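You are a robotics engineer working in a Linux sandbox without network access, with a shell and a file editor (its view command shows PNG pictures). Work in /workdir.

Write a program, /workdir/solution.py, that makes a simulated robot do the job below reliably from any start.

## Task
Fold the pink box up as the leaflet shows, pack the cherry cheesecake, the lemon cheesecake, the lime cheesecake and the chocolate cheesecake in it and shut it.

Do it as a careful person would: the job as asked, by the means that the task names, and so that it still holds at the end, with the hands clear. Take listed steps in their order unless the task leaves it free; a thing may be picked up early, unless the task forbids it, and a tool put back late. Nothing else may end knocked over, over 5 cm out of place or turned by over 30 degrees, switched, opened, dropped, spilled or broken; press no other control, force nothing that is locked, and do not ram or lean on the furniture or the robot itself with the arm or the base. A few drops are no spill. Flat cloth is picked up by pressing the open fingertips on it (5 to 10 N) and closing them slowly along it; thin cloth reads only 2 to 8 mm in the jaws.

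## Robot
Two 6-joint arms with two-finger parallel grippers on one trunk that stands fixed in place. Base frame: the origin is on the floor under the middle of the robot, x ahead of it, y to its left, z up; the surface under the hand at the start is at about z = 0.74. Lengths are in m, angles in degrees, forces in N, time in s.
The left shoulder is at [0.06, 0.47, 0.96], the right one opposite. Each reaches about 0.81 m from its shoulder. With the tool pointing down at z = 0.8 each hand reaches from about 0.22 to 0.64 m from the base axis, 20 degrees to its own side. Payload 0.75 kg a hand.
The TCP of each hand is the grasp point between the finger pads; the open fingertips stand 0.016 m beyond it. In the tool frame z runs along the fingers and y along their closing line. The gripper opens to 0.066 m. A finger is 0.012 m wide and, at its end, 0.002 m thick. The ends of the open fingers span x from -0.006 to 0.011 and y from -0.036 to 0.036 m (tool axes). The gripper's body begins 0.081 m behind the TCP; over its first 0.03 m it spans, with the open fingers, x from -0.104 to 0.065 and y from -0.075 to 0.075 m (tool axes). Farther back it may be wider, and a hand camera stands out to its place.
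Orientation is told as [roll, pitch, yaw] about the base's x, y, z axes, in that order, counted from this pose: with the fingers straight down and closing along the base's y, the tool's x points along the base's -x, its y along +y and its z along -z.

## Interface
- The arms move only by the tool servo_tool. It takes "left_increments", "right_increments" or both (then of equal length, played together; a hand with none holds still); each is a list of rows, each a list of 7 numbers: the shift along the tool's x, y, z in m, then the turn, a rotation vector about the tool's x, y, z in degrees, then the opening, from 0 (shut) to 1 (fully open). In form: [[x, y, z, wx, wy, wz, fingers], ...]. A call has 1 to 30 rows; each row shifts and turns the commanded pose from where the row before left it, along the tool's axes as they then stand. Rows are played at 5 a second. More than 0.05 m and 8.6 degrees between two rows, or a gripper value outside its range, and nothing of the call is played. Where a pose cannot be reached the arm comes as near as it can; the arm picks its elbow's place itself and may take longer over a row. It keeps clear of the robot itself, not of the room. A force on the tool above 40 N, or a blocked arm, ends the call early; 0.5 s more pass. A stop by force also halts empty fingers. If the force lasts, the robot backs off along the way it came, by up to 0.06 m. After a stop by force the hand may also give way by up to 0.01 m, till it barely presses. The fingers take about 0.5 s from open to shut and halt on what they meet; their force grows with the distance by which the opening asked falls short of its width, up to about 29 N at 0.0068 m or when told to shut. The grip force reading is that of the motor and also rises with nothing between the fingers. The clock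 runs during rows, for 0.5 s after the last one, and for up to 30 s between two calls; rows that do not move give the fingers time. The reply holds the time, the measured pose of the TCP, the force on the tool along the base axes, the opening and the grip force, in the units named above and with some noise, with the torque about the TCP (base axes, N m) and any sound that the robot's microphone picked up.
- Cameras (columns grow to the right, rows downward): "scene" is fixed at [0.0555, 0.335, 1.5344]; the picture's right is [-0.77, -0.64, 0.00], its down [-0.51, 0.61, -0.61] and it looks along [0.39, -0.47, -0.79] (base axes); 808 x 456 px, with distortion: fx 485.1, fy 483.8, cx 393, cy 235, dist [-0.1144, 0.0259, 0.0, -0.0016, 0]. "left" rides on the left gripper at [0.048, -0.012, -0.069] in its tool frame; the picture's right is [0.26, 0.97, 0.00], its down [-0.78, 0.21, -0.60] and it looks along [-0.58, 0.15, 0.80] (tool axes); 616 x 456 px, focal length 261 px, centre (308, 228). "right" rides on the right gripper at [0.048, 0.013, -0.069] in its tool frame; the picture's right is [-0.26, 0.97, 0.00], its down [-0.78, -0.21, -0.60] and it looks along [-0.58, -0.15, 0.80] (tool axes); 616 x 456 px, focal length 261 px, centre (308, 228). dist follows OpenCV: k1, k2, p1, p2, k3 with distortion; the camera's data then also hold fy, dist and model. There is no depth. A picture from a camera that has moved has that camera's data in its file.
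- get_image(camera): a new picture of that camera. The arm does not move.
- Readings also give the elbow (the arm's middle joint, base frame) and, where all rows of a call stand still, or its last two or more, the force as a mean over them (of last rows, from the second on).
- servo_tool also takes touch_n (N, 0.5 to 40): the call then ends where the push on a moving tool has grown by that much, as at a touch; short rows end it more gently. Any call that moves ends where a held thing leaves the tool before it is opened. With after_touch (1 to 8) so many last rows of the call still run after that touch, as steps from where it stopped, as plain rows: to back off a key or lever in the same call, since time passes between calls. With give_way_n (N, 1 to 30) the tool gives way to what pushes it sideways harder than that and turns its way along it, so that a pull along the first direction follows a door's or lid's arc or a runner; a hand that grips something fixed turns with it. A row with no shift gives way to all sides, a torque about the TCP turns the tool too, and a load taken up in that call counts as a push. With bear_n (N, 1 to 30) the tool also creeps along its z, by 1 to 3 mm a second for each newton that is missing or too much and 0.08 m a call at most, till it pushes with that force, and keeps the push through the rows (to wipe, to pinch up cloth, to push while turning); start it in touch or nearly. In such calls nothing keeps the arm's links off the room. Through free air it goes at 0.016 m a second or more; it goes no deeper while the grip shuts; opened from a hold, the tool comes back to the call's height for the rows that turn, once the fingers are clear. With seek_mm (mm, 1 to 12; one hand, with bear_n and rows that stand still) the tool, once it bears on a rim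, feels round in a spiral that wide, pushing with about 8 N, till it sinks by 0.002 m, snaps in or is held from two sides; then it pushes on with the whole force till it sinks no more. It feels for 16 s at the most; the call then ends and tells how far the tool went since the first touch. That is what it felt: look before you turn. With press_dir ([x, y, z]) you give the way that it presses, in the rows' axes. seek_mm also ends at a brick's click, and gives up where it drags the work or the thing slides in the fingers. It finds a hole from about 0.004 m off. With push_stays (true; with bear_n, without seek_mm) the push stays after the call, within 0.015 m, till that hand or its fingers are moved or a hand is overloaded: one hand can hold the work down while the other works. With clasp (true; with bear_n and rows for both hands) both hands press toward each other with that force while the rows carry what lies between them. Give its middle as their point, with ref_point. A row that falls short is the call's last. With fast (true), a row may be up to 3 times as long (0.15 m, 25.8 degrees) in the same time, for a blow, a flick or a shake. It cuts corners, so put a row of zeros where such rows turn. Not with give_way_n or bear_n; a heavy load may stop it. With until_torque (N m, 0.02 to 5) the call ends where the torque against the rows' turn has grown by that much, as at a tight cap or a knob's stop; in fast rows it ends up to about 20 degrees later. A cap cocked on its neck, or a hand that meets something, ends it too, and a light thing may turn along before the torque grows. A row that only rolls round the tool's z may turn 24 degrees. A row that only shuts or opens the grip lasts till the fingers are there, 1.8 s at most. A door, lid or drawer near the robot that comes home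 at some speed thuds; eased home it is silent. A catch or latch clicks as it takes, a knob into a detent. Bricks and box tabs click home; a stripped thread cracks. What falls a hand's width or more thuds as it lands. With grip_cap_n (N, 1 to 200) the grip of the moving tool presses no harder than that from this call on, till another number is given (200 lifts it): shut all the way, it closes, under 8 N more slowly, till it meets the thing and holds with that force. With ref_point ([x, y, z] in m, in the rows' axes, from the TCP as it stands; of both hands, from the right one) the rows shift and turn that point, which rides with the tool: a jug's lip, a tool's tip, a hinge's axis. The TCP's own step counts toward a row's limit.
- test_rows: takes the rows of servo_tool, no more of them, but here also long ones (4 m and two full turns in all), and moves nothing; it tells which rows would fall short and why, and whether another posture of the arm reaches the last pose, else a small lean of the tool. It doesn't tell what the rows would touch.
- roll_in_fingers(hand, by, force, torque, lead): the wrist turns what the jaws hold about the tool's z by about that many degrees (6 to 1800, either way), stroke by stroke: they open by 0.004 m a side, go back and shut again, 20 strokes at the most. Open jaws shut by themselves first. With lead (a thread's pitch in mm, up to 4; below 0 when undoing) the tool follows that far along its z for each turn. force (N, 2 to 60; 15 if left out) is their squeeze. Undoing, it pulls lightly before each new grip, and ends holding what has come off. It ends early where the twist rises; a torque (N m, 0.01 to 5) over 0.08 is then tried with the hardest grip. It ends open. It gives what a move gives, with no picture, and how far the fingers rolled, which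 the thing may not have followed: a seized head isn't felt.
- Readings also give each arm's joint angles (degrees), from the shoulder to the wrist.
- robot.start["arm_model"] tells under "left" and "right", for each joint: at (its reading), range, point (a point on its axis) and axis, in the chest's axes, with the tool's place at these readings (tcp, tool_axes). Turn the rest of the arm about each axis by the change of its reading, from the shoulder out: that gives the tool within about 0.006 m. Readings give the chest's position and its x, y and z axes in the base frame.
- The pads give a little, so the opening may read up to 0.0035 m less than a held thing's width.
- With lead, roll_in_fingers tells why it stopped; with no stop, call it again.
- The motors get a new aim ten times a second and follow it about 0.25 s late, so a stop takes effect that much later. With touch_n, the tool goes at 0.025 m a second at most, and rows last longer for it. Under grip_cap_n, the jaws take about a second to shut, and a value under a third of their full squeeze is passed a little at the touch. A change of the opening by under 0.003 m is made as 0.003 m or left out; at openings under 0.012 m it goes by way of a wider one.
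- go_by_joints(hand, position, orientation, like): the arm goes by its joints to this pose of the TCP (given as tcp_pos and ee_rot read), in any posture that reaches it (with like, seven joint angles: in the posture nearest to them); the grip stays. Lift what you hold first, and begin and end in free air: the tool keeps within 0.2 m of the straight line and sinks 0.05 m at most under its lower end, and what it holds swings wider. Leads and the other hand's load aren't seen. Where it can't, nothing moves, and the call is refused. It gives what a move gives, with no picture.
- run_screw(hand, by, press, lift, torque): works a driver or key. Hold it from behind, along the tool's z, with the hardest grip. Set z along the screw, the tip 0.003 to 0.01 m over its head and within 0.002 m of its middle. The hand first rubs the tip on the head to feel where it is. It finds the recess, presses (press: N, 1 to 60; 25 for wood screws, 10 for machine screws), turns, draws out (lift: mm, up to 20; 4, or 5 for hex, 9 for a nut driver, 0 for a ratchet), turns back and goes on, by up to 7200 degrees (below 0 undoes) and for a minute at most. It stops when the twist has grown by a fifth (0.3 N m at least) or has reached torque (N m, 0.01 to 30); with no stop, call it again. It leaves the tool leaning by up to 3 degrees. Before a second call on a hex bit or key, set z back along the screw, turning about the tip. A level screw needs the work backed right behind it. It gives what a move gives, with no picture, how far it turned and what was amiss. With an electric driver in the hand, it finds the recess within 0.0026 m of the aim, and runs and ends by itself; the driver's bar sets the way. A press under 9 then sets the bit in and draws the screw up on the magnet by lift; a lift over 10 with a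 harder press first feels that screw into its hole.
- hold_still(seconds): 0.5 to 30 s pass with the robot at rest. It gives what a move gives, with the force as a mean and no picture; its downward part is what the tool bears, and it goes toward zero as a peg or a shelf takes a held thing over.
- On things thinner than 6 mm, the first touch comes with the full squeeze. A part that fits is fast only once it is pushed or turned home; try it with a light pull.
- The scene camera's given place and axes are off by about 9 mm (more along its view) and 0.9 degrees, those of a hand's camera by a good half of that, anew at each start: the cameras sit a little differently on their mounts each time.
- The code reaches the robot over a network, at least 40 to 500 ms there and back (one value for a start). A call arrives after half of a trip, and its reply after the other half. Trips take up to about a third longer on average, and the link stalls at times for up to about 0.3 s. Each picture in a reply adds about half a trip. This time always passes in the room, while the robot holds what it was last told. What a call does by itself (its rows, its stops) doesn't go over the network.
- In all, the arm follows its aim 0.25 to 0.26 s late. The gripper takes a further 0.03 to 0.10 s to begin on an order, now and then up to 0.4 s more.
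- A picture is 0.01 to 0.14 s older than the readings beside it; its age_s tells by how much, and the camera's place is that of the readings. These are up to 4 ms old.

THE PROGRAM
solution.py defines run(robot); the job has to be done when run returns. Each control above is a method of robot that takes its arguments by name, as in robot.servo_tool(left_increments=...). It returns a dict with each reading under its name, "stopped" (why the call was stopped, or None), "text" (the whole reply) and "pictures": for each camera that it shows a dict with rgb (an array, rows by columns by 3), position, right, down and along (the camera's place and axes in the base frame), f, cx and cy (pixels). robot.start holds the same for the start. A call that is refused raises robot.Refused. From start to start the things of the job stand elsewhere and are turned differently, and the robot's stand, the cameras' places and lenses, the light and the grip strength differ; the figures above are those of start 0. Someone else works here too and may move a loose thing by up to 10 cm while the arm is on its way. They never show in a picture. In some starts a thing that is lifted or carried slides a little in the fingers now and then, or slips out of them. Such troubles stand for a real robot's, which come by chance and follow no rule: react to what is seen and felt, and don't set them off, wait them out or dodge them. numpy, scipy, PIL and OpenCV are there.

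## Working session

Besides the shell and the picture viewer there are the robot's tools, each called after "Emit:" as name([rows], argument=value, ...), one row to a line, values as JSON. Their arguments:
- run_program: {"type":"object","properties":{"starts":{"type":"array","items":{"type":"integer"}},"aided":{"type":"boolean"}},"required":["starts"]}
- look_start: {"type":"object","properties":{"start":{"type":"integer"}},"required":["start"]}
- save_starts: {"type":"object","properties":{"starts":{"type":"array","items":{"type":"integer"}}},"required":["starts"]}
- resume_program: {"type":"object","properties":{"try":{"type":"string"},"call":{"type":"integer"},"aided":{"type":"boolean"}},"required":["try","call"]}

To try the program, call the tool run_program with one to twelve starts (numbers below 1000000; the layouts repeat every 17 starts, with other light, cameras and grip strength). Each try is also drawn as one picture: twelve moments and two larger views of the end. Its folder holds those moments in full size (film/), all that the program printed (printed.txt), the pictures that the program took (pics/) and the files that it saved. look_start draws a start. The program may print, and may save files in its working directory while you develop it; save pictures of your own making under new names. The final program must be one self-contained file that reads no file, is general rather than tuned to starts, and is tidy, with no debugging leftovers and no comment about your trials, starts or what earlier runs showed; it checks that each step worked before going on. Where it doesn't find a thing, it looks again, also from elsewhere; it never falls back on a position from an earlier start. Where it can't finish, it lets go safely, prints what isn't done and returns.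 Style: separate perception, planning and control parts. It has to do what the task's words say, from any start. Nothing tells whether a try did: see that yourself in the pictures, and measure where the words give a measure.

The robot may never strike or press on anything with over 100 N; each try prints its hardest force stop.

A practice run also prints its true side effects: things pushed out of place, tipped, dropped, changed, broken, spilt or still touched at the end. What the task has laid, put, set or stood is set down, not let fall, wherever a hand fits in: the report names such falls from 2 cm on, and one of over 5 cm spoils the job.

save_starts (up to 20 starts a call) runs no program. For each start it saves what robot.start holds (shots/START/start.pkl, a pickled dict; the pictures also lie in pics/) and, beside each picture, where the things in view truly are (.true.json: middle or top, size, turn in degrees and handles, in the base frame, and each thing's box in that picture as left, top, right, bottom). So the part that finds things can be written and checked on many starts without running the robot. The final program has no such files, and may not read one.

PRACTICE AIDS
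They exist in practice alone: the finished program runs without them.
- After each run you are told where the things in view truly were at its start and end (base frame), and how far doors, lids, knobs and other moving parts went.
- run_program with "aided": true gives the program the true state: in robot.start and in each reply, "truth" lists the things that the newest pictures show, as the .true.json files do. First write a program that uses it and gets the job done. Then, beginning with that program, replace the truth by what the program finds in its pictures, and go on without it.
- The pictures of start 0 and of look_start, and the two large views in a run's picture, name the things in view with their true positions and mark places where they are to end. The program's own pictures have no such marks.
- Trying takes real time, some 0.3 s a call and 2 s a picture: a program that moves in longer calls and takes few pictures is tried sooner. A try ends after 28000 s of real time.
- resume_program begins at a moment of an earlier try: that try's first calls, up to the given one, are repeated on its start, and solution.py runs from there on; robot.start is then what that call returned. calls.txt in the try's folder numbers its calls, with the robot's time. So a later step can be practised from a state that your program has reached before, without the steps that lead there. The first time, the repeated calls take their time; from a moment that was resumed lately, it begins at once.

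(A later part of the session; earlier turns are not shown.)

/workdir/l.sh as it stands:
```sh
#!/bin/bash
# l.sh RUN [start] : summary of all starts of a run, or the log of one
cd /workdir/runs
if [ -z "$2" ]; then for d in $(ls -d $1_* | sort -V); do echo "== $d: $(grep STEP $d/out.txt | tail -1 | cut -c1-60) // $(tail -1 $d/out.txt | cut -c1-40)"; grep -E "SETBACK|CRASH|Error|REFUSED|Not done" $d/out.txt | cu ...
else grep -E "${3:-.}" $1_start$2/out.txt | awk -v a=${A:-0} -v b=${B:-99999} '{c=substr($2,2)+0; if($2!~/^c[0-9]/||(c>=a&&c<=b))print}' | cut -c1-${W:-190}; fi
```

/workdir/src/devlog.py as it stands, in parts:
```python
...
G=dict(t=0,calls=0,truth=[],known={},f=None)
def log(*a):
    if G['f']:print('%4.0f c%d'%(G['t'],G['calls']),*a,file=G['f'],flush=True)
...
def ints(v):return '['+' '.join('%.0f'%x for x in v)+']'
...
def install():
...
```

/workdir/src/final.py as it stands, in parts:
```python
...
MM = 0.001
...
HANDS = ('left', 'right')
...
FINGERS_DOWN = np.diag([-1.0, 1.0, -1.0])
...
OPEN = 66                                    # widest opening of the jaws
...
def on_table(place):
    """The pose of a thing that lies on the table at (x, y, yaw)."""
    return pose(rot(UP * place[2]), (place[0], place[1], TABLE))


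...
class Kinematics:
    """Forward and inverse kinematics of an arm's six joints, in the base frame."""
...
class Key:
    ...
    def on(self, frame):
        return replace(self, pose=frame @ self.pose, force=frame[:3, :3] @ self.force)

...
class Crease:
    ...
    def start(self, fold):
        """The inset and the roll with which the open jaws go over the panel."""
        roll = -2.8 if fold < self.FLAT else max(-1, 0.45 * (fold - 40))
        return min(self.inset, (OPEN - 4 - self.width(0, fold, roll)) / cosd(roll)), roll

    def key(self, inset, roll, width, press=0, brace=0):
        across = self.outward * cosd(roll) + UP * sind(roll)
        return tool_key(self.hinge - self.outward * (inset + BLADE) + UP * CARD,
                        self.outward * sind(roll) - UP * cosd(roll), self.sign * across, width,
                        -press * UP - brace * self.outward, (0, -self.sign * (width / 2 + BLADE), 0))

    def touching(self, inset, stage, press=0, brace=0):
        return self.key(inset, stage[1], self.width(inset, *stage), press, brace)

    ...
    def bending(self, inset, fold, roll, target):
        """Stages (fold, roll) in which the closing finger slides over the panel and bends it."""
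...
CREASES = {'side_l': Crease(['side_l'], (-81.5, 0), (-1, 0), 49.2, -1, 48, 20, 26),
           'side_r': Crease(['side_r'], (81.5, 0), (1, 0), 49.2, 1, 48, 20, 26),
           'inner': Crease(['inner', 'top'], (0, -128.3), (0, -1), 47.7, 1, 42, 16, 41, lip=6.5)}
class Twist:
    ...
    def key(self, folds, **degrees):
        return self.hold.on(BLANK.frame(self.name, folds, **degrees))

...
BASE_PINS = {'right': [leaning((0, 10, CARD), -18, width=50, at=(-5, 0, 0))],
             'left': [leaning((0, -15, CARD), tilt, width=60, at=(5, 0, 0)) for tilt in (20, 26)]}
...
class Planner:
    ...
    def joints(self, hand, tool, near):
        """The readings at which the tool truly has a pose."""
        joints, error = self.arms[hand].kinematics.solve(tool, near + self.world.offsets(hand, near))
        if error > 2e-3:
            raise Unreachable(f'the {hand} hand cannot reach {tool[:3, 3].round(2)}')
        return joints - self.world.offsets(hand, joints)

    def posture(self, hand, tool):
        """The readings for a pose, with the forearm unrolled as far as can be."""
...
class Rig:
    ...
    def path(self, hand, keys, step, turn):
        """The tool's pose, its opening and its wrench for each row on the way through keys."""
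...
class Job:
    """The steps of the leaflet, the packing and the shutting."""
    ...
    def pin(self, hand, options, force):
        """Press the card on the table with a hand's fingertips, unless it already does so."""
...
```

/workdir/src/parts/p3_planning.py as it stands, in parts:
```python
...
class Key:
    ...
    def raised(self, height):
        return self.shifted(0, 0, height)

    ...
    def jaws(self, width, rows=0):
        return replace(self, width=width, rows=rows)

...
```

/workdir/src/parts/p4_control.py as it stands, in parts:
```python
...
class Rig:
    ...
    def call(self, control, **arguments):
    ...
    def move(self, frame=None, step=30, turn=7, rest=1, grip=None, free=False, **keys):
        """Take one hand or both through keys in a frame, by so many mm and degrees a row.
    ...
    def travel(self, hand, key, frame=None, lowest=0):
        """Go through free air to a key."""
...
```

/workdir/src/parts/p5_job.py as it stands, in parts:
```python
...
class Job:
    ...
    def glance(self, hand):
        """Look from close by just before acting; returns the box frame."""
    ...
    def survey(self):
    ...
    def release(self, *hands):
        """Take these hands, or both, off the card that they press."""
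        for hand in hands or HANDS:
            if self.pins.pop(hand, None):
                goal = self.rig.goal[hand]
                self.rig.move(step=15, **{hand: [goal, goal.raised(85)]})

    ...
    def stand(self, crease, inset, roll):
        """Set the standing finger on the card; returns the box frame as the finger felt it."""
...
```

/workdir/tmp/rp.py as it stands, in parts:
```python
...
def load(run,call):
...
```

View /workdir/tmp/m1.png

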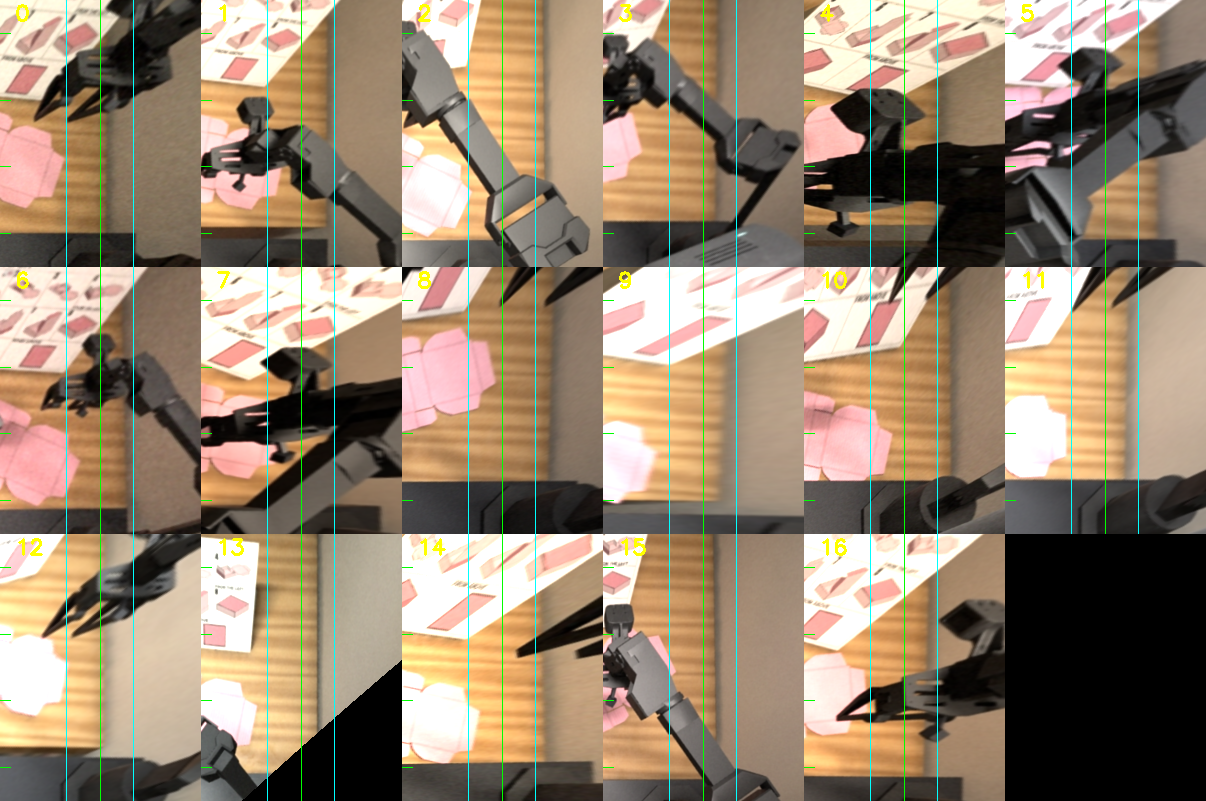

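```bash
cd /workdir; W=175 ./l.sh 049 15 "see|SETBACK|STEP|bend_panel|!|station" | grep -v glance | sed -n 1,60p
```

```text
   0 c0 STEP find the box and the cakes 06:20:56 cpu 1
   3 c4   see survey r ok 513/544 s0.001 c4750 2.7s E[410 -206 205]  | T[420 -208 205]
   9 c6   see survey.inspect r ok 175/195 s0.000 c4424 0.2s E[408 -205 205]  | T[420 -208 205]
   9 c7   see survey l ok 96/98 s0.000 c762 1.2s E[410 -206 205]  | T[420 -208 205]
  13 c9   see survey.search_cakes l ok 141/144 s0.000 c870 0.2s E[411 -206 205]  | T[420 -208 205]
  18 c11   see survey.search_cakes l ok 298/300 s0.000 c871 0.3s E[414 -209 204]  | T[420 -208 205]
  22 c12 STEP raise the left side 06:21:33 cpu 8
  44 c26   see raise_side.crease_up.inspect r ok 181/217 s0.000 c4448 0.4s E[412 -211 204] sL9 | T[417 -210 205]
  57 c33   ! crease_up.pinch.lift_edge right hand out of reach, approached as far as the arm can: row 10 (row 10: the arm can't take that pose from this posture; short by 0.00
  66 c38   see raise_side.crease_up.inspect r ok 177/222 s0.000 c4501 0.5s E[405 -214 205] sL22 | T[408 -213 206]
  83 c48   ! crease_up.pinch.lift_edge right hand out of reach, approached as far as the arm can: row 11 (row 11: the arm can't take that pose from this posture; short by 0.00
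  93 c53   see raise_side.crease_up.inspect r ok 178/223 s0.000 c4520 0.5s E[400 -215 206] sL28 | T[403 -214 207]
 107 c61   ! crease_up.pinch.bend_panel right hand out of reach, approached as far as the arm can: row 13 (row 13: the arm can't take that pose from this posture; short by 0.0
 107 c61     m crease_up.pinch.bend_panel r tip [-80 3 20] err [-15 3 11] F [-8 2 20] w31.0 sq15
 130 c63     m crease_up.pinch.bend_panel r tip [-91 -7 10] err [-12 -7 -2] F [5 2 3] w38.9 sq3
 137 c67   see raise_side.crease_up.inspect r ok 171/235 s0.000 c4480 0.5s E[389 -213 207] sL16 | T[392 -212 208] OFF sL40
 151 c74   ! crease_up.pinch.lift_edge right hand out of reach, approached as far as the arm can: row 10 (row 10: the arm can't take that pose from this posture; short by 0.00
 160 c79   see raise_side.crease_up.inspect r ok 179/194 s0.000 c4276 0.5s E[385 -214 207] sL61 | T[389 -213 208]
 174 c87   ! crease_up.pinch.bend_panel right hand out of reach, approached as far as the arm can: row 10 (row 10: the arm can't take that pose from this posture; short by 0.0
 174 c87     m crease_up.pinch.bend_panel r tip [-74 2 11] err [-8 2 1] F [-8 -1 12] w25.1 sq0
 196 c89     m crease_up.pinch.bend_panel r tip [-94 -5 7] err [-14 -5 -5] F [7 2 2] w38.0 sq0
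 203 c93   see raise_side.crease_up.inspect r ok 185/200 s0.000 c4351 0.5s E[386 -209 207] sL59 | T[391 -208 207]
 218 c102   ! crease_up.pinch.bend_panel right hand out of reach, approached as far as the arm can: row 11 (row 11: the arm can't take that pose from this posture; short by 0.
 218 c102     m crease_up.pinch.bend_panel r tip [-74 2 11] err [-6 2 1] F [-8 -1 13] w21.5 sq0
 241 c104     m crease_up.pinch.bend_panel r tip [-91 -8 8] err [-9 -8 -5] F [5 -0 3] w38.3 sq0
 248 c108   see raise_side.crease_up.inspect r ok 185/198 s0.001 c4318 0.7s E[385 -206 207] sL60 | T[390 -205 207]
 248 c108 SETBACK raise the left side : the panel does not stay up @ raise_side:2113 crease_up:2110
 252 c111   see recover.inspect r ok 186/200 s0.000 c4267 0.2s E[385 -206 207] sL60 | T[390 -205 207]
 265 c119   ! crease_up.pinch.bend_panel right hand out of reach, approached as far as the arm can: row 11 (row 11: the arm can't take that pose from this posture; short by 0.
 265 c119     m crease_up.pinch.bend_panel r tip [-73 2 12] err [-7 2 2] F [-7 -1 14] w24.4 sq0
 288 c121     m crease_up.pinch.bend_panel r tip [-89 -8 8] err [-9 -8 -5] F [6 0 5] w37.6 sq0
 295 c125   see raise_side.crease_up.inspect r ok 180/199 s0.000 c4282 0.5s E[384 -204 207] sL64 | T[389 -202 208]
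 307 c132   ! crease_up.pinch.bend_panel right hand out of reach, approached as far as the arm can: row 10 (row 10: the arm can't take that pose from this posture; short by 0.
 307 c132     m crease_up.pinch.bend_panel r tip [-75 1 12] err [-9 2 2] F [-7 -1 12] w25.7 sq0
 330 c134     m crease_up.pinch.bend_panel r tip [-89 -9 8] err [-12 -8 -4] F [5 0 4] w32.7 sq0
 337 c138   see raise_side.crease_up.inspect r ok 188/201 s0.000 c4317 0.5s E[381 -202 207] sL62 | T[387 -200 207]
 352 c147   ! crease_up.pinch.bend_panel right hand out of reach, approached as far as the arm can: row 10 (row 10: the arm can't take that pose from this posture; short by 0.
 352 c147     m crease_up.pinch.bend_panel r tip [-75 1 11] err [-7 2 1] F [-7 -2 13] w24.4 sq0
 374 c149     m crease_up.pinch.bend_panel r tip [-91 -7 8] err [-12 -6 -5] F [6 1 2] w33.7 sq0
 381 c153   see raise_side.crease_up.inspect r ok 184/200 s0.000 c4333 0.5s E[381 -199 207] sL60 | T[386 -197 207]
 394 c160   ! crease_up.pinch.bend_panel right hand out of reach, approached as far as the arm can: row 11 (row 11: the arm can't take that pose from this posture; short by 0.
 394 c160     m crease_up.pinch.bend_panel r tip [-73 2 11] err [-6 2 1] F [-8 -1 12] w21.1 sq0
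 416 c162     m crease_up.pinch.bend_panel r tip [-90 -7 8] err [-9 -7 -5] F [7 -0 4] w37.6 sq0
 423 c166   see raise_side.crease_up.inspect r ok 187/205 s0.001 c4289 0.5s E[381 -198 207] sL64 | T[387 -195 207]
 435 c174   ! crease_up.pinch.bend_panel stopped in row 2 (right hand): the force on the tool passed its limit at 40 N (the readings are from after the stop); the commanded po
 435 c174     m crease_up.pinch.bend_panel r tip [-90 -1 9] err [0 0 0] F [2 1 2] w47.2 sq0
 438 c175 SETBACK raise the left side : stopped in row 2 (right hand): the force on the tool passed its limit at 40 N (the readings are from after the stop); the commanded pos
 446 c181   see recover.inspect r ok 178/196 s0.000 c4366 0.5s E[384 -196 207] sL66 | T[390 -193 207]
 460 c190   ! crease_up.pinch.bend_panel right hand out of reach, approached as far as the arm can: row 10 (row 10: the arm can't take that pose from this posture; short by 0.
 460 c190     m crease_up.pinch.bend_panel r tip [-75 1 11] err [-8 2 1] F [-8 -1 13] w21.8 sq0
 483 c192     m crease_up.pinch.bend_panel r tip [-87 -8 8] err [-9 -8 -4] F [7 1 4] w31.7 sq0
 490 c196   see raise_side.crease_up.inspect r ok 184/205 s0.001 c4264 0.5s E[381 -193 207] sL64 | T[387 -191 207]
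 502 c205   ! crease_up.pinch.bend_panel stopped in row 2 (right hand): the force on the tool passed its limit at 40 N (the readings are from after the stop); the commanded po
 502 c205     m crease_up.pinch.bend_panel r tip [-92 0 11] err [0 0 0] F [-1 -0 5] w57.1 sq0
 505 c206 SETBACK raise the left side : stopped in row 2 (right hand): the force on the tool passed its limit at 40 N (the readings are from after the stop); the commanded pos
```

```bash
cd /workdir; A=80 B=93 W=330 ./l.sh 049 15; grep -c "out of reach" runs/049_*/out.txt; grep -E "^(85|86|87|88)\b" runs/049_start15/calls.txt | cut -c1-600;  python3 - <<'E'
import pickle,sys
sys.path.insert(0,'/workdir/src')
from final import *
st=pickle.load(open('/workdir/shots/15/start.pkl','rb'))
print(st['arm_model']['right'])
k=Kinematics(st,'right');print(k.wrist,k.shoulder)
E
```

```text
 163 c80     m crease_up.pinch.travel r tip [-94 -1 76] err [-0 -1 -0] F [5 1 0] w64.4 sq0
 163 c81   see crease_up.pinch.glance r ok 87/105 s0.000 c4803 0.2s E[385 -214 207] sL61 | T[389 -213 208]
 166 c82     m pinch.stand.approach r tip [-93 -2 15] err [1 -2 -1] F [-2 0 2] w64.4 sq0
 167 c83     m pinch.stand.approach r tip [-92 -1 15] err [2 -1 -1] F [1 -0 -1] w64.4 sq0
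 168 c84     m pinch.stand.approach r tip [-94 0 15] err [0 0 -1] F [2 1 -2] w64.4 sq0
 169 c85     m crease_up.pinch.stand r tip [-95 0 10] err [-1 0 1] F [2 0 7] w64.4 sq0
 171 c86     m crease_up.pinch.stand r tip [-95 0 10] err [0 -0 -1] F [0 -0 19] w63.4 sq0
 174 c87   ! crease_up.pinch.bend_panel right hand out of reach, approached as far as the arm can: row 10 (row 10: the arm can't take that pose from this posture; short by 0.003 m and 1.0 degrees)
 174 c87     m crease_up.pinch.bend_panel r tip [-74 2 11] err [-8 2 1] F [-8 -1 12] w25.1 sq0
 196 c89     m crease_up.pinch.bend_panel r tip [-94 -5 7] err [-14 -5 -5] F [7 2 2] w38.0 sq0
 199 c90     m crease_up.pinch.unpinch r tip [-133 -5 78] err [-47 -5 -2] F [1 -0 -3] w51.2 sq0
 202 c91     m inspect.go_to_view.travel r tip [-71 58 186] err [-71 -2 16] F [2 0 -2] w66.0 sq0
 203 c93   see raise_side.crease_up.inspect r ok 185/200 s0.000 c4351 0.5s E[386 -209 207] sL59 | T[391 -208 207]
runs/049_start0/out.txt:0
runs/049_start10/out.txt:0
runs/049_start12/out.txt:0
runs/049_start15/out.txt:11
runs/049_start4/out.txt:0
runs/049_start5/out.txt:0
85 169.3 s servo_tool
86 170.8 s servo_tool
87 173.5 s servo_tool
88 194.1 s hold_still
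{'at': [33.76, 5.93, 0.0, 85.06, -0.01, 89.73, 33.6], 'range': [[-175.0, 175.0], [-104.0, 70.0], [0.0, 0.0], [2.0, 178.0], [-175.0, 175.0], [-105.0, 126.0], [-175.0, 175.0]], 'point': [[0.06, -0.47, -0.0481], [0.06, -0.47, 0.0], [0.06, -0.47, 0.0], [0.135, -0.4199, 0.2922], [0.3012, -0.3087, 0.2888], [0.3844, -0.2532, 0.2871], [0.3833, -0.2539, 0.1823]], 'axis': [[0.0, 0.0, 1.0], [-0.5558, 0.8313, 0.0], [0.0, 0.0, 0.0], [-0.5558, 0.8313, 0.0], [0.8312, 0.5557, -0.0173], [-0.5558, 0.8313, -0.0002], [-0.0103, -0.0071, -0.9999]], 'slides': [False, False, False, False, False, False, False], 'tcp': [0.3824, -0.2546, 0.0873], 'tool_axes': [[-1.0, -0.002, 0.0095], [-0.002, 1.0, -0.0071], [-0.0095, -0.0071, -0.9999]]}
[-1.03182222e-04 -2.07555801e-05 -1.99814887e-01] [ 0.06 -0.47  0.96]
```

```bash
cd /workdir; cat tmp/rp.py; cat > tmp/t5.py <<'E'
import sys,pickle,glob;sys.path.insert(0,'/workdir/src')
from final import *
job=pickle.load(open(glob.glob('/workdir/runs/049_start15/job_c0012*')[0],'rb'))[0]
pl=job.planner;cr=CREASES['side_l']
for place in ((385,-214,207),(412,-211,204),(405,-190,180),(405,-190,192),(440,-190,205)):
    box=on_table(np.array(place)*[MM,MM,np.pi/180]);inset,roll=cr.start(61);q=pl.posture('right',cr.key(inset,roll,60).on(box).pose);print(place)
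    for st in cr.bending(inset,61,roll,143):
        q=pl.joints('right',cr.touching(inset,st).on(box).pose,q);print('  ',np.round(st),np.degrees(q).round())
E
python3 tmp/t5.py | head -32
```

```text
"""offline replay of looks: load(run,start,call) -> world, pictures, args, kwargs, truth"""
import sys,glob,json,pickle,time
sys.path.insert(0,'/workdir/src')
from devlog import *
import final as F
def load(run,call):
    d='/workdir/runs/'+run.replace('_','_start')
    w,ps,a,k,tr=pickle.load(open(f'{d}/w{call:04d}.pkl','rb'))
    pics=[]
    for e in ps:
        cam,c,j=e[:3]
        if len(e)>3:data=dict(e[3]);data['rgb']=cv2.imdecode(data['rgb'],1)
        else:
            gi=[int(l.split()[0]) for l in open(d+'/calls.txt') if 'get_image' in l]
            fs=[f for f in sorted(glob.glob(d+'/pics/*.png')) if not f.split('/')[-1].startswith('000')]
            f=fs[gi.index(c)];data=json.load(open(f[:-4]+'.json'));data['rgb']=cv2.imread(f)[...,::-1]
        p=Picture(cam,data);p.joints=j;view=inverse(w.camera(p)[0])
        p.mask_robot([apply(view,x) for h in HANDS for x in w.robot_parts(h)]);pics.append(p)
    return w,pics,a,k,tr
def show(ims,n=3,name='m1'):
    ims=[cv2.resize(i,(616,456)) if i.shape[1]==808 else i for i in ims]
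    while len(ims)%n:ims.append(ims[0]*0)
    cv2.imwrite(f'/workdir/tmp/{name}.png',np.vstack([np.hstack(ims[i:i+n]) for i in range(0,len(ims),n)]))
def desc(w,f,tr):
    G['truth']=tr;w2=copy.deepcopy(w);w2.state=f.state
    return f'{"ok " if f.good else "BAD"} {f.matched}/{f.edges} s{f.stray:.3f} c{f.cover:.0f} '+compare(w2)
(385, -214, 207)
   [61.  9.] [ 37.  39.  92.  -2.  38. -77.]
   [70. 14.] [ 38.  37.  97.  -4.  31. -74.]
   [78. 18.] [ 38.  35. 102.  -7.  24. -71.]
   [86. 22.] [ 39.  33. 106. -12.  18. -66.]
   [93. 25.] [ 39.  32. 109. -20.  12. -57.]
   [100.  29.] [ 39.  32. 113. -38.   8. -39.]
   [107.  32.] [ 40.  31. 116. -78.   5.   1.]
   [114.  36.] [  40.   31.  118. -121.    7.   44.]
   [121.  39.] [  41.   32.  121. -141.   12.   64.]
   [127.  42.] [  41.   32.  123. -149.   17.   73.]
   [138.  48.] [  42.   34.  126. -155.   27.   80.]
   [143.  48.] [  42.   34.  126. -156.   27.   81.]
(412, -211, 204)
   [61.  9.] [ 35.  42.  85.  -2.  42. -76.]
   [70. 14.] [ 36.  40.  90.  -4.  34. -73.]
   [78. 18.] [ 36.  38.  95.  -7.  28. -70.]
   [86. 22.] [ 37.  36. 100. -11.  21. -66.]
   [93. 25.] [ 37.  35. 103. -18.  16. -59.]
   [100.  29.] [ 38.  34. 107. -31.  11. -46.]
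   [107.  32.] [ 38.  34. 110. -57.   7. -19.]
   [114.  36.] [ 38.  34. 113. -99.   7.  23.]
   [121.  39.] [  39.   34.  115. -128.   10.   52.]
   [127.  42.] [  39.   34.  118. -140.   15.   65.]
   [138.  48.] [  40.   36.  121. -151.   24.   76.]
   [143.  48.] [  40.   36.  121. -151.   24.   76.]
(405, -190, 180)
   [61.  9.] [ 36.  42.  85.  -7.  43. -48.]
   [70. 14.] [ 37.  40.  90. -12.  38. -43.]
   [78. 18.] [ 38.  39.  94. -18.  33. -36.]
   [86. 22.] [ 39.  37.  97. -26.  29. -27.]
   [93. 25.] [ 41.  37. 100. -35.  26. -18.]
```

```bash
cd /workdir; A=207 B=222 W=330 ./l.sh 049 0; echo; A=230 B=242 W=330 ./l.sh 049 10; echo; A=194 B=215 W=200 ./l.sh 049 4; grep -h "  ! " runs/04[789]*/out.txt | sed -E 's/^ *[0-9]+ c[0-9]+ +! [^ ]+ //; s/[0-9]+/N/g' | sort | uniq -c | sort -rn | cut -c1-260
```

```text
 543 c207   see raise_front.inspect l ok 193/221 s0.018 c1984 0.9s E[363 -192 184] sR82 sL83 bR90 bL89 fR87 fL87 F38 I24 | T[369 -192 185] OFF T10 I12
 543 c207 STEP roll the inner wall over the ears 06:35:39 cpu 30
 550 c208     m roll_front.travel l tip [-0 -196 64] err [-0 -1 -6] F [-3 4 -3] w49.8 sq0
 550 c209   see roll_front.glance l ok 91/102 s0.000 c1657 0.2s E[364 -193 184] sR81 sL82 bR90 bL89 fR87 fL88 F39 I23 | T[369 -192 185] OFF I12 T10
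 552 c210     m roll_front.approach l tip [-0 -164 54] err [-0 -1 -0] F [2 -5 2] w49.8 sq0
 559 c211     m roll_front l tip [1 -64 49] err [1 3 4] F [2 -4 7] w56.3 sq2
 562 c212     m roll_front l tip [-0 -122 68] err [-0 -2 -3] F [-3 5 -4] w55.6 sq0
 566 c213     m roll_front l tip [1 -75 46] err [1 2 5] F [2 -3 7] w53.6 sq2
 569 c214     m roll_front l tip [0 -71 33] err [0 -2 10] F [8 -20 19] w24.7 sq10
 572 c215     m roll_front.release r tip [1 8 89] err [1 2 -1] F [1 1 -4] w50.0 sq0
 572 c215   station ['lock'] [358 -117 184] 20 0.1s
 576 c216   ! roll_front.draw_in stopped in row 12 (left hand): the held thing left the tool; the commanded pose is now the measured one
 576 c216     m roll_front.draw_in l tip [1 -147 27] err [0 0 0] F [-0 1 0] w15.0 sq3
 576 c216 SETBACK roll the inner wall over the ears : stopped in row 12 (left hand): the held thing left the tool; the commanded pose is now the measured one @ roll_front:2189 draw_in:2202 move:1726 check:1659
 576 c216 PRINT roll the inner wall over the ears: stopped in row 12 (left hand): the held thing left the tool; the commanded pose is now the measured one
 579 c217     m recover.let_go l tip [-2 -153 101] err [-2 4 15] F [-4 8 -1] w30.9 sq0
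 582 c218     m recover.let_go r tip [4 28 139] err [3 4 -8] F [-1 -1 -3] w66.0 sq0
 587 c220     m recover.travel l tip [-25 -380 189] err [-0 2 -1] F [-3 3 -0] w66.0 sq0
 595 c222     m inspect.go_to_view.travel r tip [-0 61 171] err [-0 1 1] F [-0 0 -3] w66.0 sq0

 515 c230   see raise_front.inspect l ok 198/225 s0.011 c1959 0.9s E[324 -242 197] sR78 sL82 bR90 bL89 fR88 fL86 F40 I22 | T[322 -238 197] OFF T21 I1
 515 c230 STEP roll the inner wall over the ears 06:35:19 cpu 44
 521 c231     m roll_front.travel l tip [-1 -194 71] err [-1 1 1] F [-1 -0 -2] w49.6 sq0
 521 c232   see roll_front.glance l ok 70/112 s0.000 c1528 0.2s E[324 -243 197] sR78 sL82 bR90 bL89 fR88 fL86 F40 I21 | T[323 -238 197] OFF I1 T21
 523 c233     m roll_front.approach l tip [-1 -162 56] err [-1 1 2] F [-1 -4 4] w49.6 sq0
 524 c234     m roll_front.approach l tip [-1 -162 56] err [-1 1 1] F [0 -5 4] w49.6 sq0
 531 c235     m roll_front l tip [-1 -64 52] err [-1 3 7] F [-0 -6 7] w56.0 sq2
 533 c236     m roll_front l tip [0 -121 68] err [0 -1 -2] F [-1 7 -2] w55.4 sq0
 537 c237     m roll_front l tip [-1 -73 50] err [-1 4 9] F [0 -5 9] w53.8 sq3
 539 c238     m roll_front l tip [-1 -71 32] err [-1 -2 9] F [1 -30 21] w24.6 sq9
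 542 c239   ! roll_front.release stopped in row 7 (left hand): the held thing left the tool; the commanded pose is now the measured one
 542 c239     m roll_front.release r tip [1 5 36] err [0 0 0] F [-1 -0 -0] w49.9 sq0
 542 c239 SETBACK roll the inner wall over the ears : stopped in row 7 (left hand): the held thing left the tool; the commanded pose is now the measured one @ roll_front:2188 release:1924 move:1726 check:1659
 542 c239 PRINT roll the inner wall over the ears: stopped in row 7 (left hand): the held thing left the tool; the commanded pose is now the measured one
 544 c240     m recover.let_go l tip [-2 -96 105] err [-2 3 29] F [-0 11 -1] w39.4 sq0
 547 c241     m recover.let_go r tip [-1 25 98] err [-2 1 5] F [-0 -1 -3] w65.9 sq0

 437 c194   see raise_front.inspect l ok 188/216 s0.009 c2075 0.9s E[366 -197 182] sR87 sL77 bR91 bL87 fR89 fL88 F38 I25 | T[370 -195 183]
 437 c194 STEP roll the inner wall over the ears 06:33:06 cpu 29
 442 c195     m roll_front.travel l tip [0 -196 68] err [0 -1 -2] F [-5 4 -3] w49.7 sq0
 442 c196   see roll_front.glance l ok 64/81 s0.006 c1487 0.2s E[366 -197 183] sR87 sL77 bR91 bL88 fR89 fL88 F38 I26 | T[370 -195 183]
 444 c197     m roll_front.approach l tip [-0 -164 53] err [-0 -1 -1] F [4 -4 2] w49.7 sq0
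 450 c198     m roll_front l tip [0 -66 47] err [0 1 2] F [2 -4 7] w56.3 sq2
 453 c199     m roll_front l tip [0 -121 68] err [0 -1 -2] F [-4 5 -2] w55.5 sq0
 456 c200     m roll_front l tip [-1 -76 44] err [-1 1 3] F [2 -5 8] w53.7 sq2
 459 c201     m roll_front l tip [-2 -65 44] err [-2 4 20] F [8 -17 20] w35.4 sq20
 462 c202     m roll_front.release r tip [1 3 87] err [0 -1 -2] F [0 -1 -3] w50.1 sq0
 462 c202   station ['lock'] [362 -121 183] 13 0.1s
 465 c203     m roll_front.draw_in l tip [0 -141 38] err [0 8 16] F [-4 11 4] w16.6 sq10
 467 c204     m roll_front.lock l tip [-0 -67 37] err [-0 9 17] F [6 -9 14] w14.7 sq22
 468 c205     m roll_front.lock l tip [-0 -67 37] err [-0 9 17] F [6 -9 14] w14.8 sq12
 475 c206     m roll_front.lock.travel r tip [-55 -22 103] err [0 0 -1] F [-1 -0 1] w0.0 sq15
 477 c207     m roll_front.lock.approach r tip [-56 -90 68] err [-1 -0 1] F [3 4 2] w0.0 sq15
 481 c208     m roll_front.lock r tip [-56 -89 59] err [-1 -1 5] F [2 1 27] w0.0 sq15
 483 c209     m roll_front.lock l tip [-1 -69 26] err [-1 6 6] F [-0 1 6] w11.7 sq2
 485 c210     m roll_front.lock l tip [-1 -69 26] err [-1 6 6] F [-1 3 8] w10.5 sq22
 487 c211     m roll_front.lock l tip [-1 -69 25] err [-1 6 5] F [-3 5 7] w11.4 sq3
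 489 c212     m roll_front.lock l tip [-1 -69 25] err [-1 6 5] F [-2 4 8] w10.5 sq22
 492 c213     m roll_front.lock l tip [-1 -70 25] err [-1 6 5] F [-2 4 6] w11.3 sq4
 494 c214     m roll_front.lock l tip [-1 -70 25] err [-1 6 5] F [-2 4 7] w10.4 sq22
 497 c215     m roll_front.lock r tip [-55 -13 111] err [0 -0 -3] F [-4 -2 -4] w0.0 sq15
 497 c215 SETBACK roll the inner wall over the ears : the tabs did not click @ roll_front:2189 lock:2226
 497 c215 PRINT roll the inner wall over the ears: the tabs did not click
     83 taken
     11 right hand out of reach, approached as far as the arm can: row N (row N: the arm can't take that pose from this posture; short by N.N m and N.N degrees)
      3 stopped in row N (right hand): the held thing left the tool; the commanded pose is now the measured one
      3 stopped in row N (right hand): the force on the tool passed its limit at N N (the readings are from after the stop); the commanded pose is now the measured one
      2 the right forearm leant on something, up to N N / hardest press of base, trunk or arm so far: N N / stopped in row N (right hand): the arm was blocked (forearm on something outside); the commanded pose is now the measured one
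      2 stopped in row N (left hand): the held thing left the tool; the commanded pose is now the measured one
      1 the right forearm leant on something, up to N N / stopped in row N (right hand): the arm was blocked; the commanded pose is now the measured one
      1 stopped in row N (left hand): the force on the tool passed its limit at N N (the readings are from after the stop); the commanded pose is now the measured one
      1 heard: click, click
      1 hardest press of base, trunk or arm so far: N N
```

```bash
cd /workdir; grep -h -B2 -A4 "left the tool" runs/04[78]*/out.txt | cut -c1-200 | head -40; grep -h -B1 -A5 "passed its limit" runs/049_start15/out.txt | grep -v PRINT | cut -c1-200 | head -16
```

```text
  78 c48     m crease_up.pinch.stand r tip [-95 -1 2] err [-1 -1 -0] F [-3 -2 10] w65.9 sq1
  79 c49     m crease_up.pinch.stand r tip [-95 -1 2] err [0 0 -0] F [-6 -3 25] w65.5 sq0
  84 c50   ! raise_side.crease_up.pinch stopped in row 19 (right hand): the held thing left the tool; the commanded pose is now the measured one
  84 c50     m raise_side.crease_up.pinch r tip [-66 3 8] err [0 0 0] F [0 1 7] w10.8 sq0
  84 c50 SETBACK raise the left side : stopped in row 19 (right hand): the held thing left the tool; the commanded pose is now the measured one @ raise_side:2069 crease_up:2064 pinch:2040 move:1696 ch
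  84 c50 PRINT raise the left side: stopped in row 19 (right hand): the held thing left the tool; the commanded pose is now the measured one
  86 c51     m recover.let_go l tip [-41 -390 245] err [-1 0 -1] F [-0 1 -3] w66.0 sq0
  89 c52     m recover.let_go r tip [-27 1 57] err [-3 -2 7] F [-4 -3 -5] w27.0 sq0
  91 c54     m recover.travel l tip [-45 -372 187] err [1 -1 -3] F [-1 0 3] w66.0 sq0
  96 c56     m inspect.go_to_view.travel r tip [0 60 171] err [0 0 1] F [0 -0 -3] w66.0 sq0
 434 c173     m crease_up.pinch.stand r tip [-94 -1 11] err [0 -0 -1] F [0 1 20] w65.0 sq0
 435 c174   ! crease_up.pinch.bend_panel stopped in row 2 (right hand): the force on the tool passed its limit at 40 N (the readings are from after the stop); the commanded pose is now the measured on
 435 c174     m crease_up.pinch.bend_panel r tip [-90 -1 9] err [0 0 0] F [2 1 2] w47.2 sq0
 438 c175     m crease_up.pinch.unpinch r tip [-91 -2 84] err [-4 -2 10] F [0 1 -3] w51.2 sq0
 438 c175 SETBACK raise the left side : stopped in row 2 (right hand): the force on the tool passed its limit at 40 N (the readings are from after the stop); the commanded pose is now the measured one
 440 c176     m recover.let_go r tip [-79 -2 143] err [-2 -1 9] F [-0 -1 -4] w66.0 sq0
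 442 c178     m recover.travel l tip [-155 -356 190] err [1 -0 0] F [2 -4 -1] w66.0 sq0
 446 c180     m inspect.go_to_view.travel r tip [0 60 168] err [0 0 -2] F [-5 -0 -1] w66.0 sq0
 446 c181   see recover.inspect r ok 178/196 s0.000 c4366 0.5s E[384 -196 207] sL66 | T[390 -193 207]
 449 c182     m crease_up.pinch.travel r tip [-95 -1 80] err [-1 -1 -0] F [4 1 1] w66.0 sq0
--
 501 c204     m crease_up.pinch.stand r tip [-93 0 10] err [0 -0 -0] F [-2 -1 26] w65.0 sq0
 502 c205   ! crease_up.pinch.bend_panel stopped in row 2 (right hand): the force on the tool passed its limit at 40 N (the readings are from after the stop); the commanded pose is now the measured on
 502 c205     m crease_up.pinch.bend_panel r tip [-92 0 11] err [0 0 0] F [-1 -0 5] w57.1 sq0
 505 c206     m crease_up.pinch.unpinch r tip [-96 -1 86] err [-4 -1 11] F [1 -0 -4] w61.1 sq0
 505 c206 SETBACK raise the left side : stopped in row 2 (right hand): the force on the tool passed its limit at 40 N (the readings are from after the stop); the commanded pose is now the measured one
```

```bash
cd /workdir; cat solution.py; cp solution.py tmp/wrapper.py; cat > solution.py <<'E'
import sys
sys.path.insert(0,'/workdir/src')
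import devlog
from devlog import *
def run(robot):
    G['f']=open('out.txt','w');install()
    try:go(robot)
    except Exception:log('CRASH',traceback.format_exc())
def go(robot):
    job=Job(robot);rig=job.rig;w=job.world;job.survey()
    def st(tag,r=None):
        r=r or G['lastm'];log('#',tag,r['stopped'],*[f"{h[0]} {np.round(np.array(r[h+'_tcp_pos'])*1e3,1)} cmd {np.round(rig.arms[h].commanded[:3,3]*1e3,1)} F{ints(r[h+'_force'])} w{r[h+'_grip_width']*1e3:.1f} sq{r[h+'_grip_force']}" for h in HANDS])
    def fix(h):
        arm=rig.arms[h];c=arm.commanded
        turn=Rotation.from_matrix(c[:3,:3]@FINGERS_DOWN).as_euler('xyz',degrees=True)
        try:rig.call('go_by_joints',hand=h,position=c[:3,3].tolist(),orientation=turn.tolist(),like=np.degrees(np.insert(arm.joints,2,0)).tolist())
        except Setback as e:log('refused',e)
        st('fix '+h)
    job.pin('right',BASE_PINS['right'],19);st('pinned');fix('right')
    rig.call('servo_tool',right_increments=[[0,0,0.01,0,0,0,50/66]]*6);st('force stop')
    rig.call('hold_still',seconds=1);st('held');fix('right');fix('left')
    job.release();st('released')
    cr=CREASES['side_r'];inset,roll=cr.start(0)
    rig.travel('right',cr.key(inset,roll,OPEN).raised(25),w.box);job.glance('right');box=job.stand(cr,inset,roll)
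    rig.move(box,rest=3,grip=11,right=cr.touching(inset,(0,roll),22,3).jaws(0,4));st('gripped')
    r=rig.call('servo_tool',right_increments=[[0,0,-0.006,0,0,0,0]]*10);st('lift')
    rig.call('hold_still',seconds=1);st('held')
    rig.call('servo_tool',right_increments=[[0,0,-0.01,0,0,0,1]]*5);st('up50')
    rig.call('servo_tool',left_increments=[[0,0,0,0,0,0,1]]*2);st('left still')
    fix('left')
    log(G['lastm']['text'])
E
```

```text
import sys;sys.path.insert(0,'/workdir/src')
import devlog
def run(robot):devlog.main(robot,patience=2)
```

Emit:
run_program(starts=[4], aided=true)

```text
start 4: the program ran to its end; ended at 56 s after 32 calls; force stops 1, the hardest at 46 N; side effects: none; picture: runs/050_start4/film.png
truly, at the start (base frame, m): pink box middle [0.416, -0.178, 0.741], turned -168.0 degrees; cherry cheesecake middle [0.618, 0.057, 0.762], turned 82.0 degrees; pink box inside top [0.417, -0.18, 0.743], turned -168.0 degrees; lemon cheesecake middle [0.539, 0.069, 0.762], turned 132.0 degrees; lime cheesecake middle [0.459, 0.08, 0.762], turned -178.0 degrees; chocolate cheesecake middle [0.38, 0.091, 0.762], turned -128.0 degrees; pink box right side middle [0.313, -0.2, 0.741], turned to -0.0 degrees (shut 90.0, open 0.0); pink box inner wall middle [0.383, -0.022, 0.741], turned to 0.0 degrees (shut 90.0, open 0.0); pink box right back ear middle [0.334, -0.301, 0.741], turned to 0.0 degrees (shut 90.0, open 0.0); cake board middle [0.499, 0.074, 0.745], turned 82.0 degrees; pink box back wall middle [0.438, -0.279, 0.741], turned to -0.0 degrees (shut 90.0, open 0.0); pink box wall top middle [0.389, -0.049, 0.741], turned to -0.0 degrees (shut 90.0, open 0.0); pink box right front ear middle [0.291, -0.097, 0.741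], turned to -0.0 degrees (shut 90.0, open 0.0); pink box front wall middle [0.395, -0.076, 0.741], turned to -0.0 degrees (shut 90.0, open 0.0); pink box left side middle [0.52, -0.156, 0.741], turned to -0.0 degrees (shut 90.0, open 0.0); pink box right lid wing middle [0.365, -0.399, 0.741], turned to 0.0 degrees (shut 90.0, open 0.0)
truly, at the end (base frame, m): pink box middle [0.415, -0.182, 0.741], turned -167.0 degrees; cherry cheesecake middle [0.618, 0.057, 0.762], turned 82.0 degrees; pink box inside top [0.415, -0.184, 0.743], turned -167.0 degrees; lemon cheesecake middle [0.539, 0.069, 0.762], turned 132.0 degrees; lime cheesecake middle [0.459, 0.08, 0.762], turned -178.0 degrees; chocolate cheesecake middle [0.38, 0.091, 0.762], turned -128.0 degrees; pink box right side middle [0.311, -0.206, 0.742], turned to 1.2 degrees (shut 90.0, open 0.0); pink box right front ear middle [0.288, -0.104, 0.742], turned to 0.0 degrees (shut 90.0, open 0.0); pink box back wall middle [0.438, -0.283, 0.741], turned to 0.0 degrees (shut 90.0, open 0.0); pink box front wall middle [0.392, -0.081, 0.742], turned to 0.0 degrees (shut 90.0, open 0.0); pink box wall top middle [0.385, -0.054, 0.742], turned to -0.0 degrees (shut 90.0, open 0.0); pink box inner wall middle [0.379, -0.027, 0.742], turned to -0.0 degrees (shut 90.0, open 0.0); pink box right lid wing middle [0.368, -0.404, 0.742], turned to 0.0 degrees (shut 90.0, open 0.0); pink box left side middle [0.518, -0.158, 0.742], turned to 0.1 degrees (shut 90.0, open 0.0); pink box lid middle [0.46, -0.379, 0.741], turned to -0.0 degrees (shut 90.0, open 0.0); pink box left back ear middle [0.541, -0.259, 0.742], turned to 0.1 degrees (shut 90.0, open 0.0)
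truly, parts that move: pink box right side turns from 90 (shut) to 0 (open) degrees: -0 at the start, -0 to 1.2 on the way, 1.2 at the end; pink box inner wall turns from 90 (shut) to 0 (open) degrees: 0 at the start, 0 to 0 on the way, -0 at the end; pink box right back ear turns from 90 (shut) to 0 (open) degrees: 0 at the start, 0 to 0.2 on the way, 0.2 at the end; pink box back wall turns from 90 (shut) to 0 (open) degrees: -0 at the start, -0 to 0.1 on the way, 0 at the end; pink box wall top turns from 90 (shut) to 0 (open) degrees: -0 at the start, -0 to -0 on the way, -0 at the end; pink box right front ear turns from 90 (shut) to 0 (open) degrees: -0 at the start, -0 to -0 on the way, 0 at the end; pink box front wall turns from 90 (shut) to 0 (open) degrees: -0 at the start, -0 to -0 on the way, 0 at the end; pink box left side turns from 90 (shut) to 0 (open) degrees: -0 at the start, -0 to 0.1 on the way, 0.1 at the end
```

```bash
cd /workdir; grep -E "#|!|refused|CRASH|Error" runs/050_start4/out.txt | cut -c1-330; cp tmp/wrapper.py solution.py
```

```text
  27 c14 # pinned None l [364.4 194.9 943. ] cmd [366.  193.6 956.6] F[2 -3 -0] w66.0 sq0.1 r [ 414.3 -188.5  756.5] cmd [ 406.4 -194.5  740.9] F[0 1 22] w49.9 sq0.0
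  28 c15 # fix right None l [364.4 194.9 943. ] cmd [366.  193.6 956.6] F[2 -2 -2] w66.0 sq0.1 r [ 414.3 -188.4  756.4] cmd [ 406.4 -194.5  740.9] F[-0 -1 26] w49.9 sq0.1
  29 c16   !  stopped in row 3 (right hand): the force on the tool passed its limit at 46 N (the readings are from after the stop); the commanded pose is now the measured one
  29 c16 # force stop stopped in row 3 (right hand): the force on the tool passed its limit at 46 N (the readings are from after the stop); the commanded pose is now the measured one l [364.8 194.3 943.2] cmd [366.  193.6 956.6] F[1 -0 2] w66.0 sq0.0 r [ 415.1 -187.9  756.7] cmd [ 406.4 -194.5  740.9] F[-6 -5 16] w50.2 sq0.5
  30 c17 # held None l [364.7 194.4 942.9] cmd [366.  193.6 956.6] F[2 -1 1] w66.0 sq0.0 r [ 415.  -187.9  757.1] cmd [ 406.4 -194.5  740.9] F[-1 0 5] w50.2 sq0.3
  31 c18 # fix right None l [364.6 194.5 942.8] cmd [366.  193.6 956.6] F[1 -1 1] w66.0 sq0.0 r [ 415.1 -187.8  756.6] cmd [ 406.4 -194.5  740.9] F[2 0 21] w50.2 sq0.8
  32 c19 # fix left None l [364.4 194.4 942.8] cmd [366.  193.6 956.6] F[3 -3 -1] w66.0 sq0.0 r [ 415.  -187.8  756.6] cmd [ 406.4 -194.5  740.9] F[2 1 22] w50.2 sq0.4
  35 c20 # released None l [364.3 194.6 942.9] cmd [366.  193.6 956.6] F[3 -2 -0] w66.0 sq0.1 r [ 415.3 -187.7  840.1] cmd [ 424.3 -183.9  863.2] F[-1 0 -3] w50.1 sq0.0
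  48 c27 # gripped None l [364.1 195.1 944. ] cmd [366.  193.6 956.6] F[1 -2 -0] w66.0 sq0.1 r [ 312.2 -187.7  757.1] cmd [ 312.  -193.7  747. ] F[-8 -4 23] w57.2 sq10.0
  51 c28 # lift None l [364.1 195.1 944.3] cmd [366.  193.6 956.6] F[1 -1 -1] w66.0 sq0.0 r [ 303.3 -199.4  791.5] cmd [ 312.  -193.7  747. ] F[1 1 -3] w7.9 sq0.1
  52 c29 # held None l [364.1 195.1 944.4] cmd [366.  193.6 956.6] F[2 -1 0] w66.0 sq0.0 r [ 303.1 -199.6  791.9] cmd [ 312.  -193.7  747. ] F[1 2 -3] w0.0 sq0.1
  54 c30 # up50 None l [364.4 195.3 944.7] cmd [366.  193.6 956.6] F[2 -1 -0] w66.0 sq0.2 r [ 299.  -202.4  839.6] cmd [ 312.  -193.7  747. ] F[-0 -0 -4] w65.9 sq0.1
  55 c31 # left still None l [364.4 195.3 944.8] cmd [366.  193.6 956.6] F[0 -1 -1] w66.0 sq0.0 r [ 299.1 -202.1  840.1] cmd [ 312.  -193.7  747. ] F[-0 0 -4] w65.9 sq0.2
  56 c32 # fix left None l [364.4 195.3 944.8] cmd [366.  193.6 956.6] F[2 -1 -0] w66.0 sq0.1 r [ 299.4 -201.8  840.4] cmd [ 312.  -193.7  747. ] F[-0 -1 -4] w65.9 sq0.0
```

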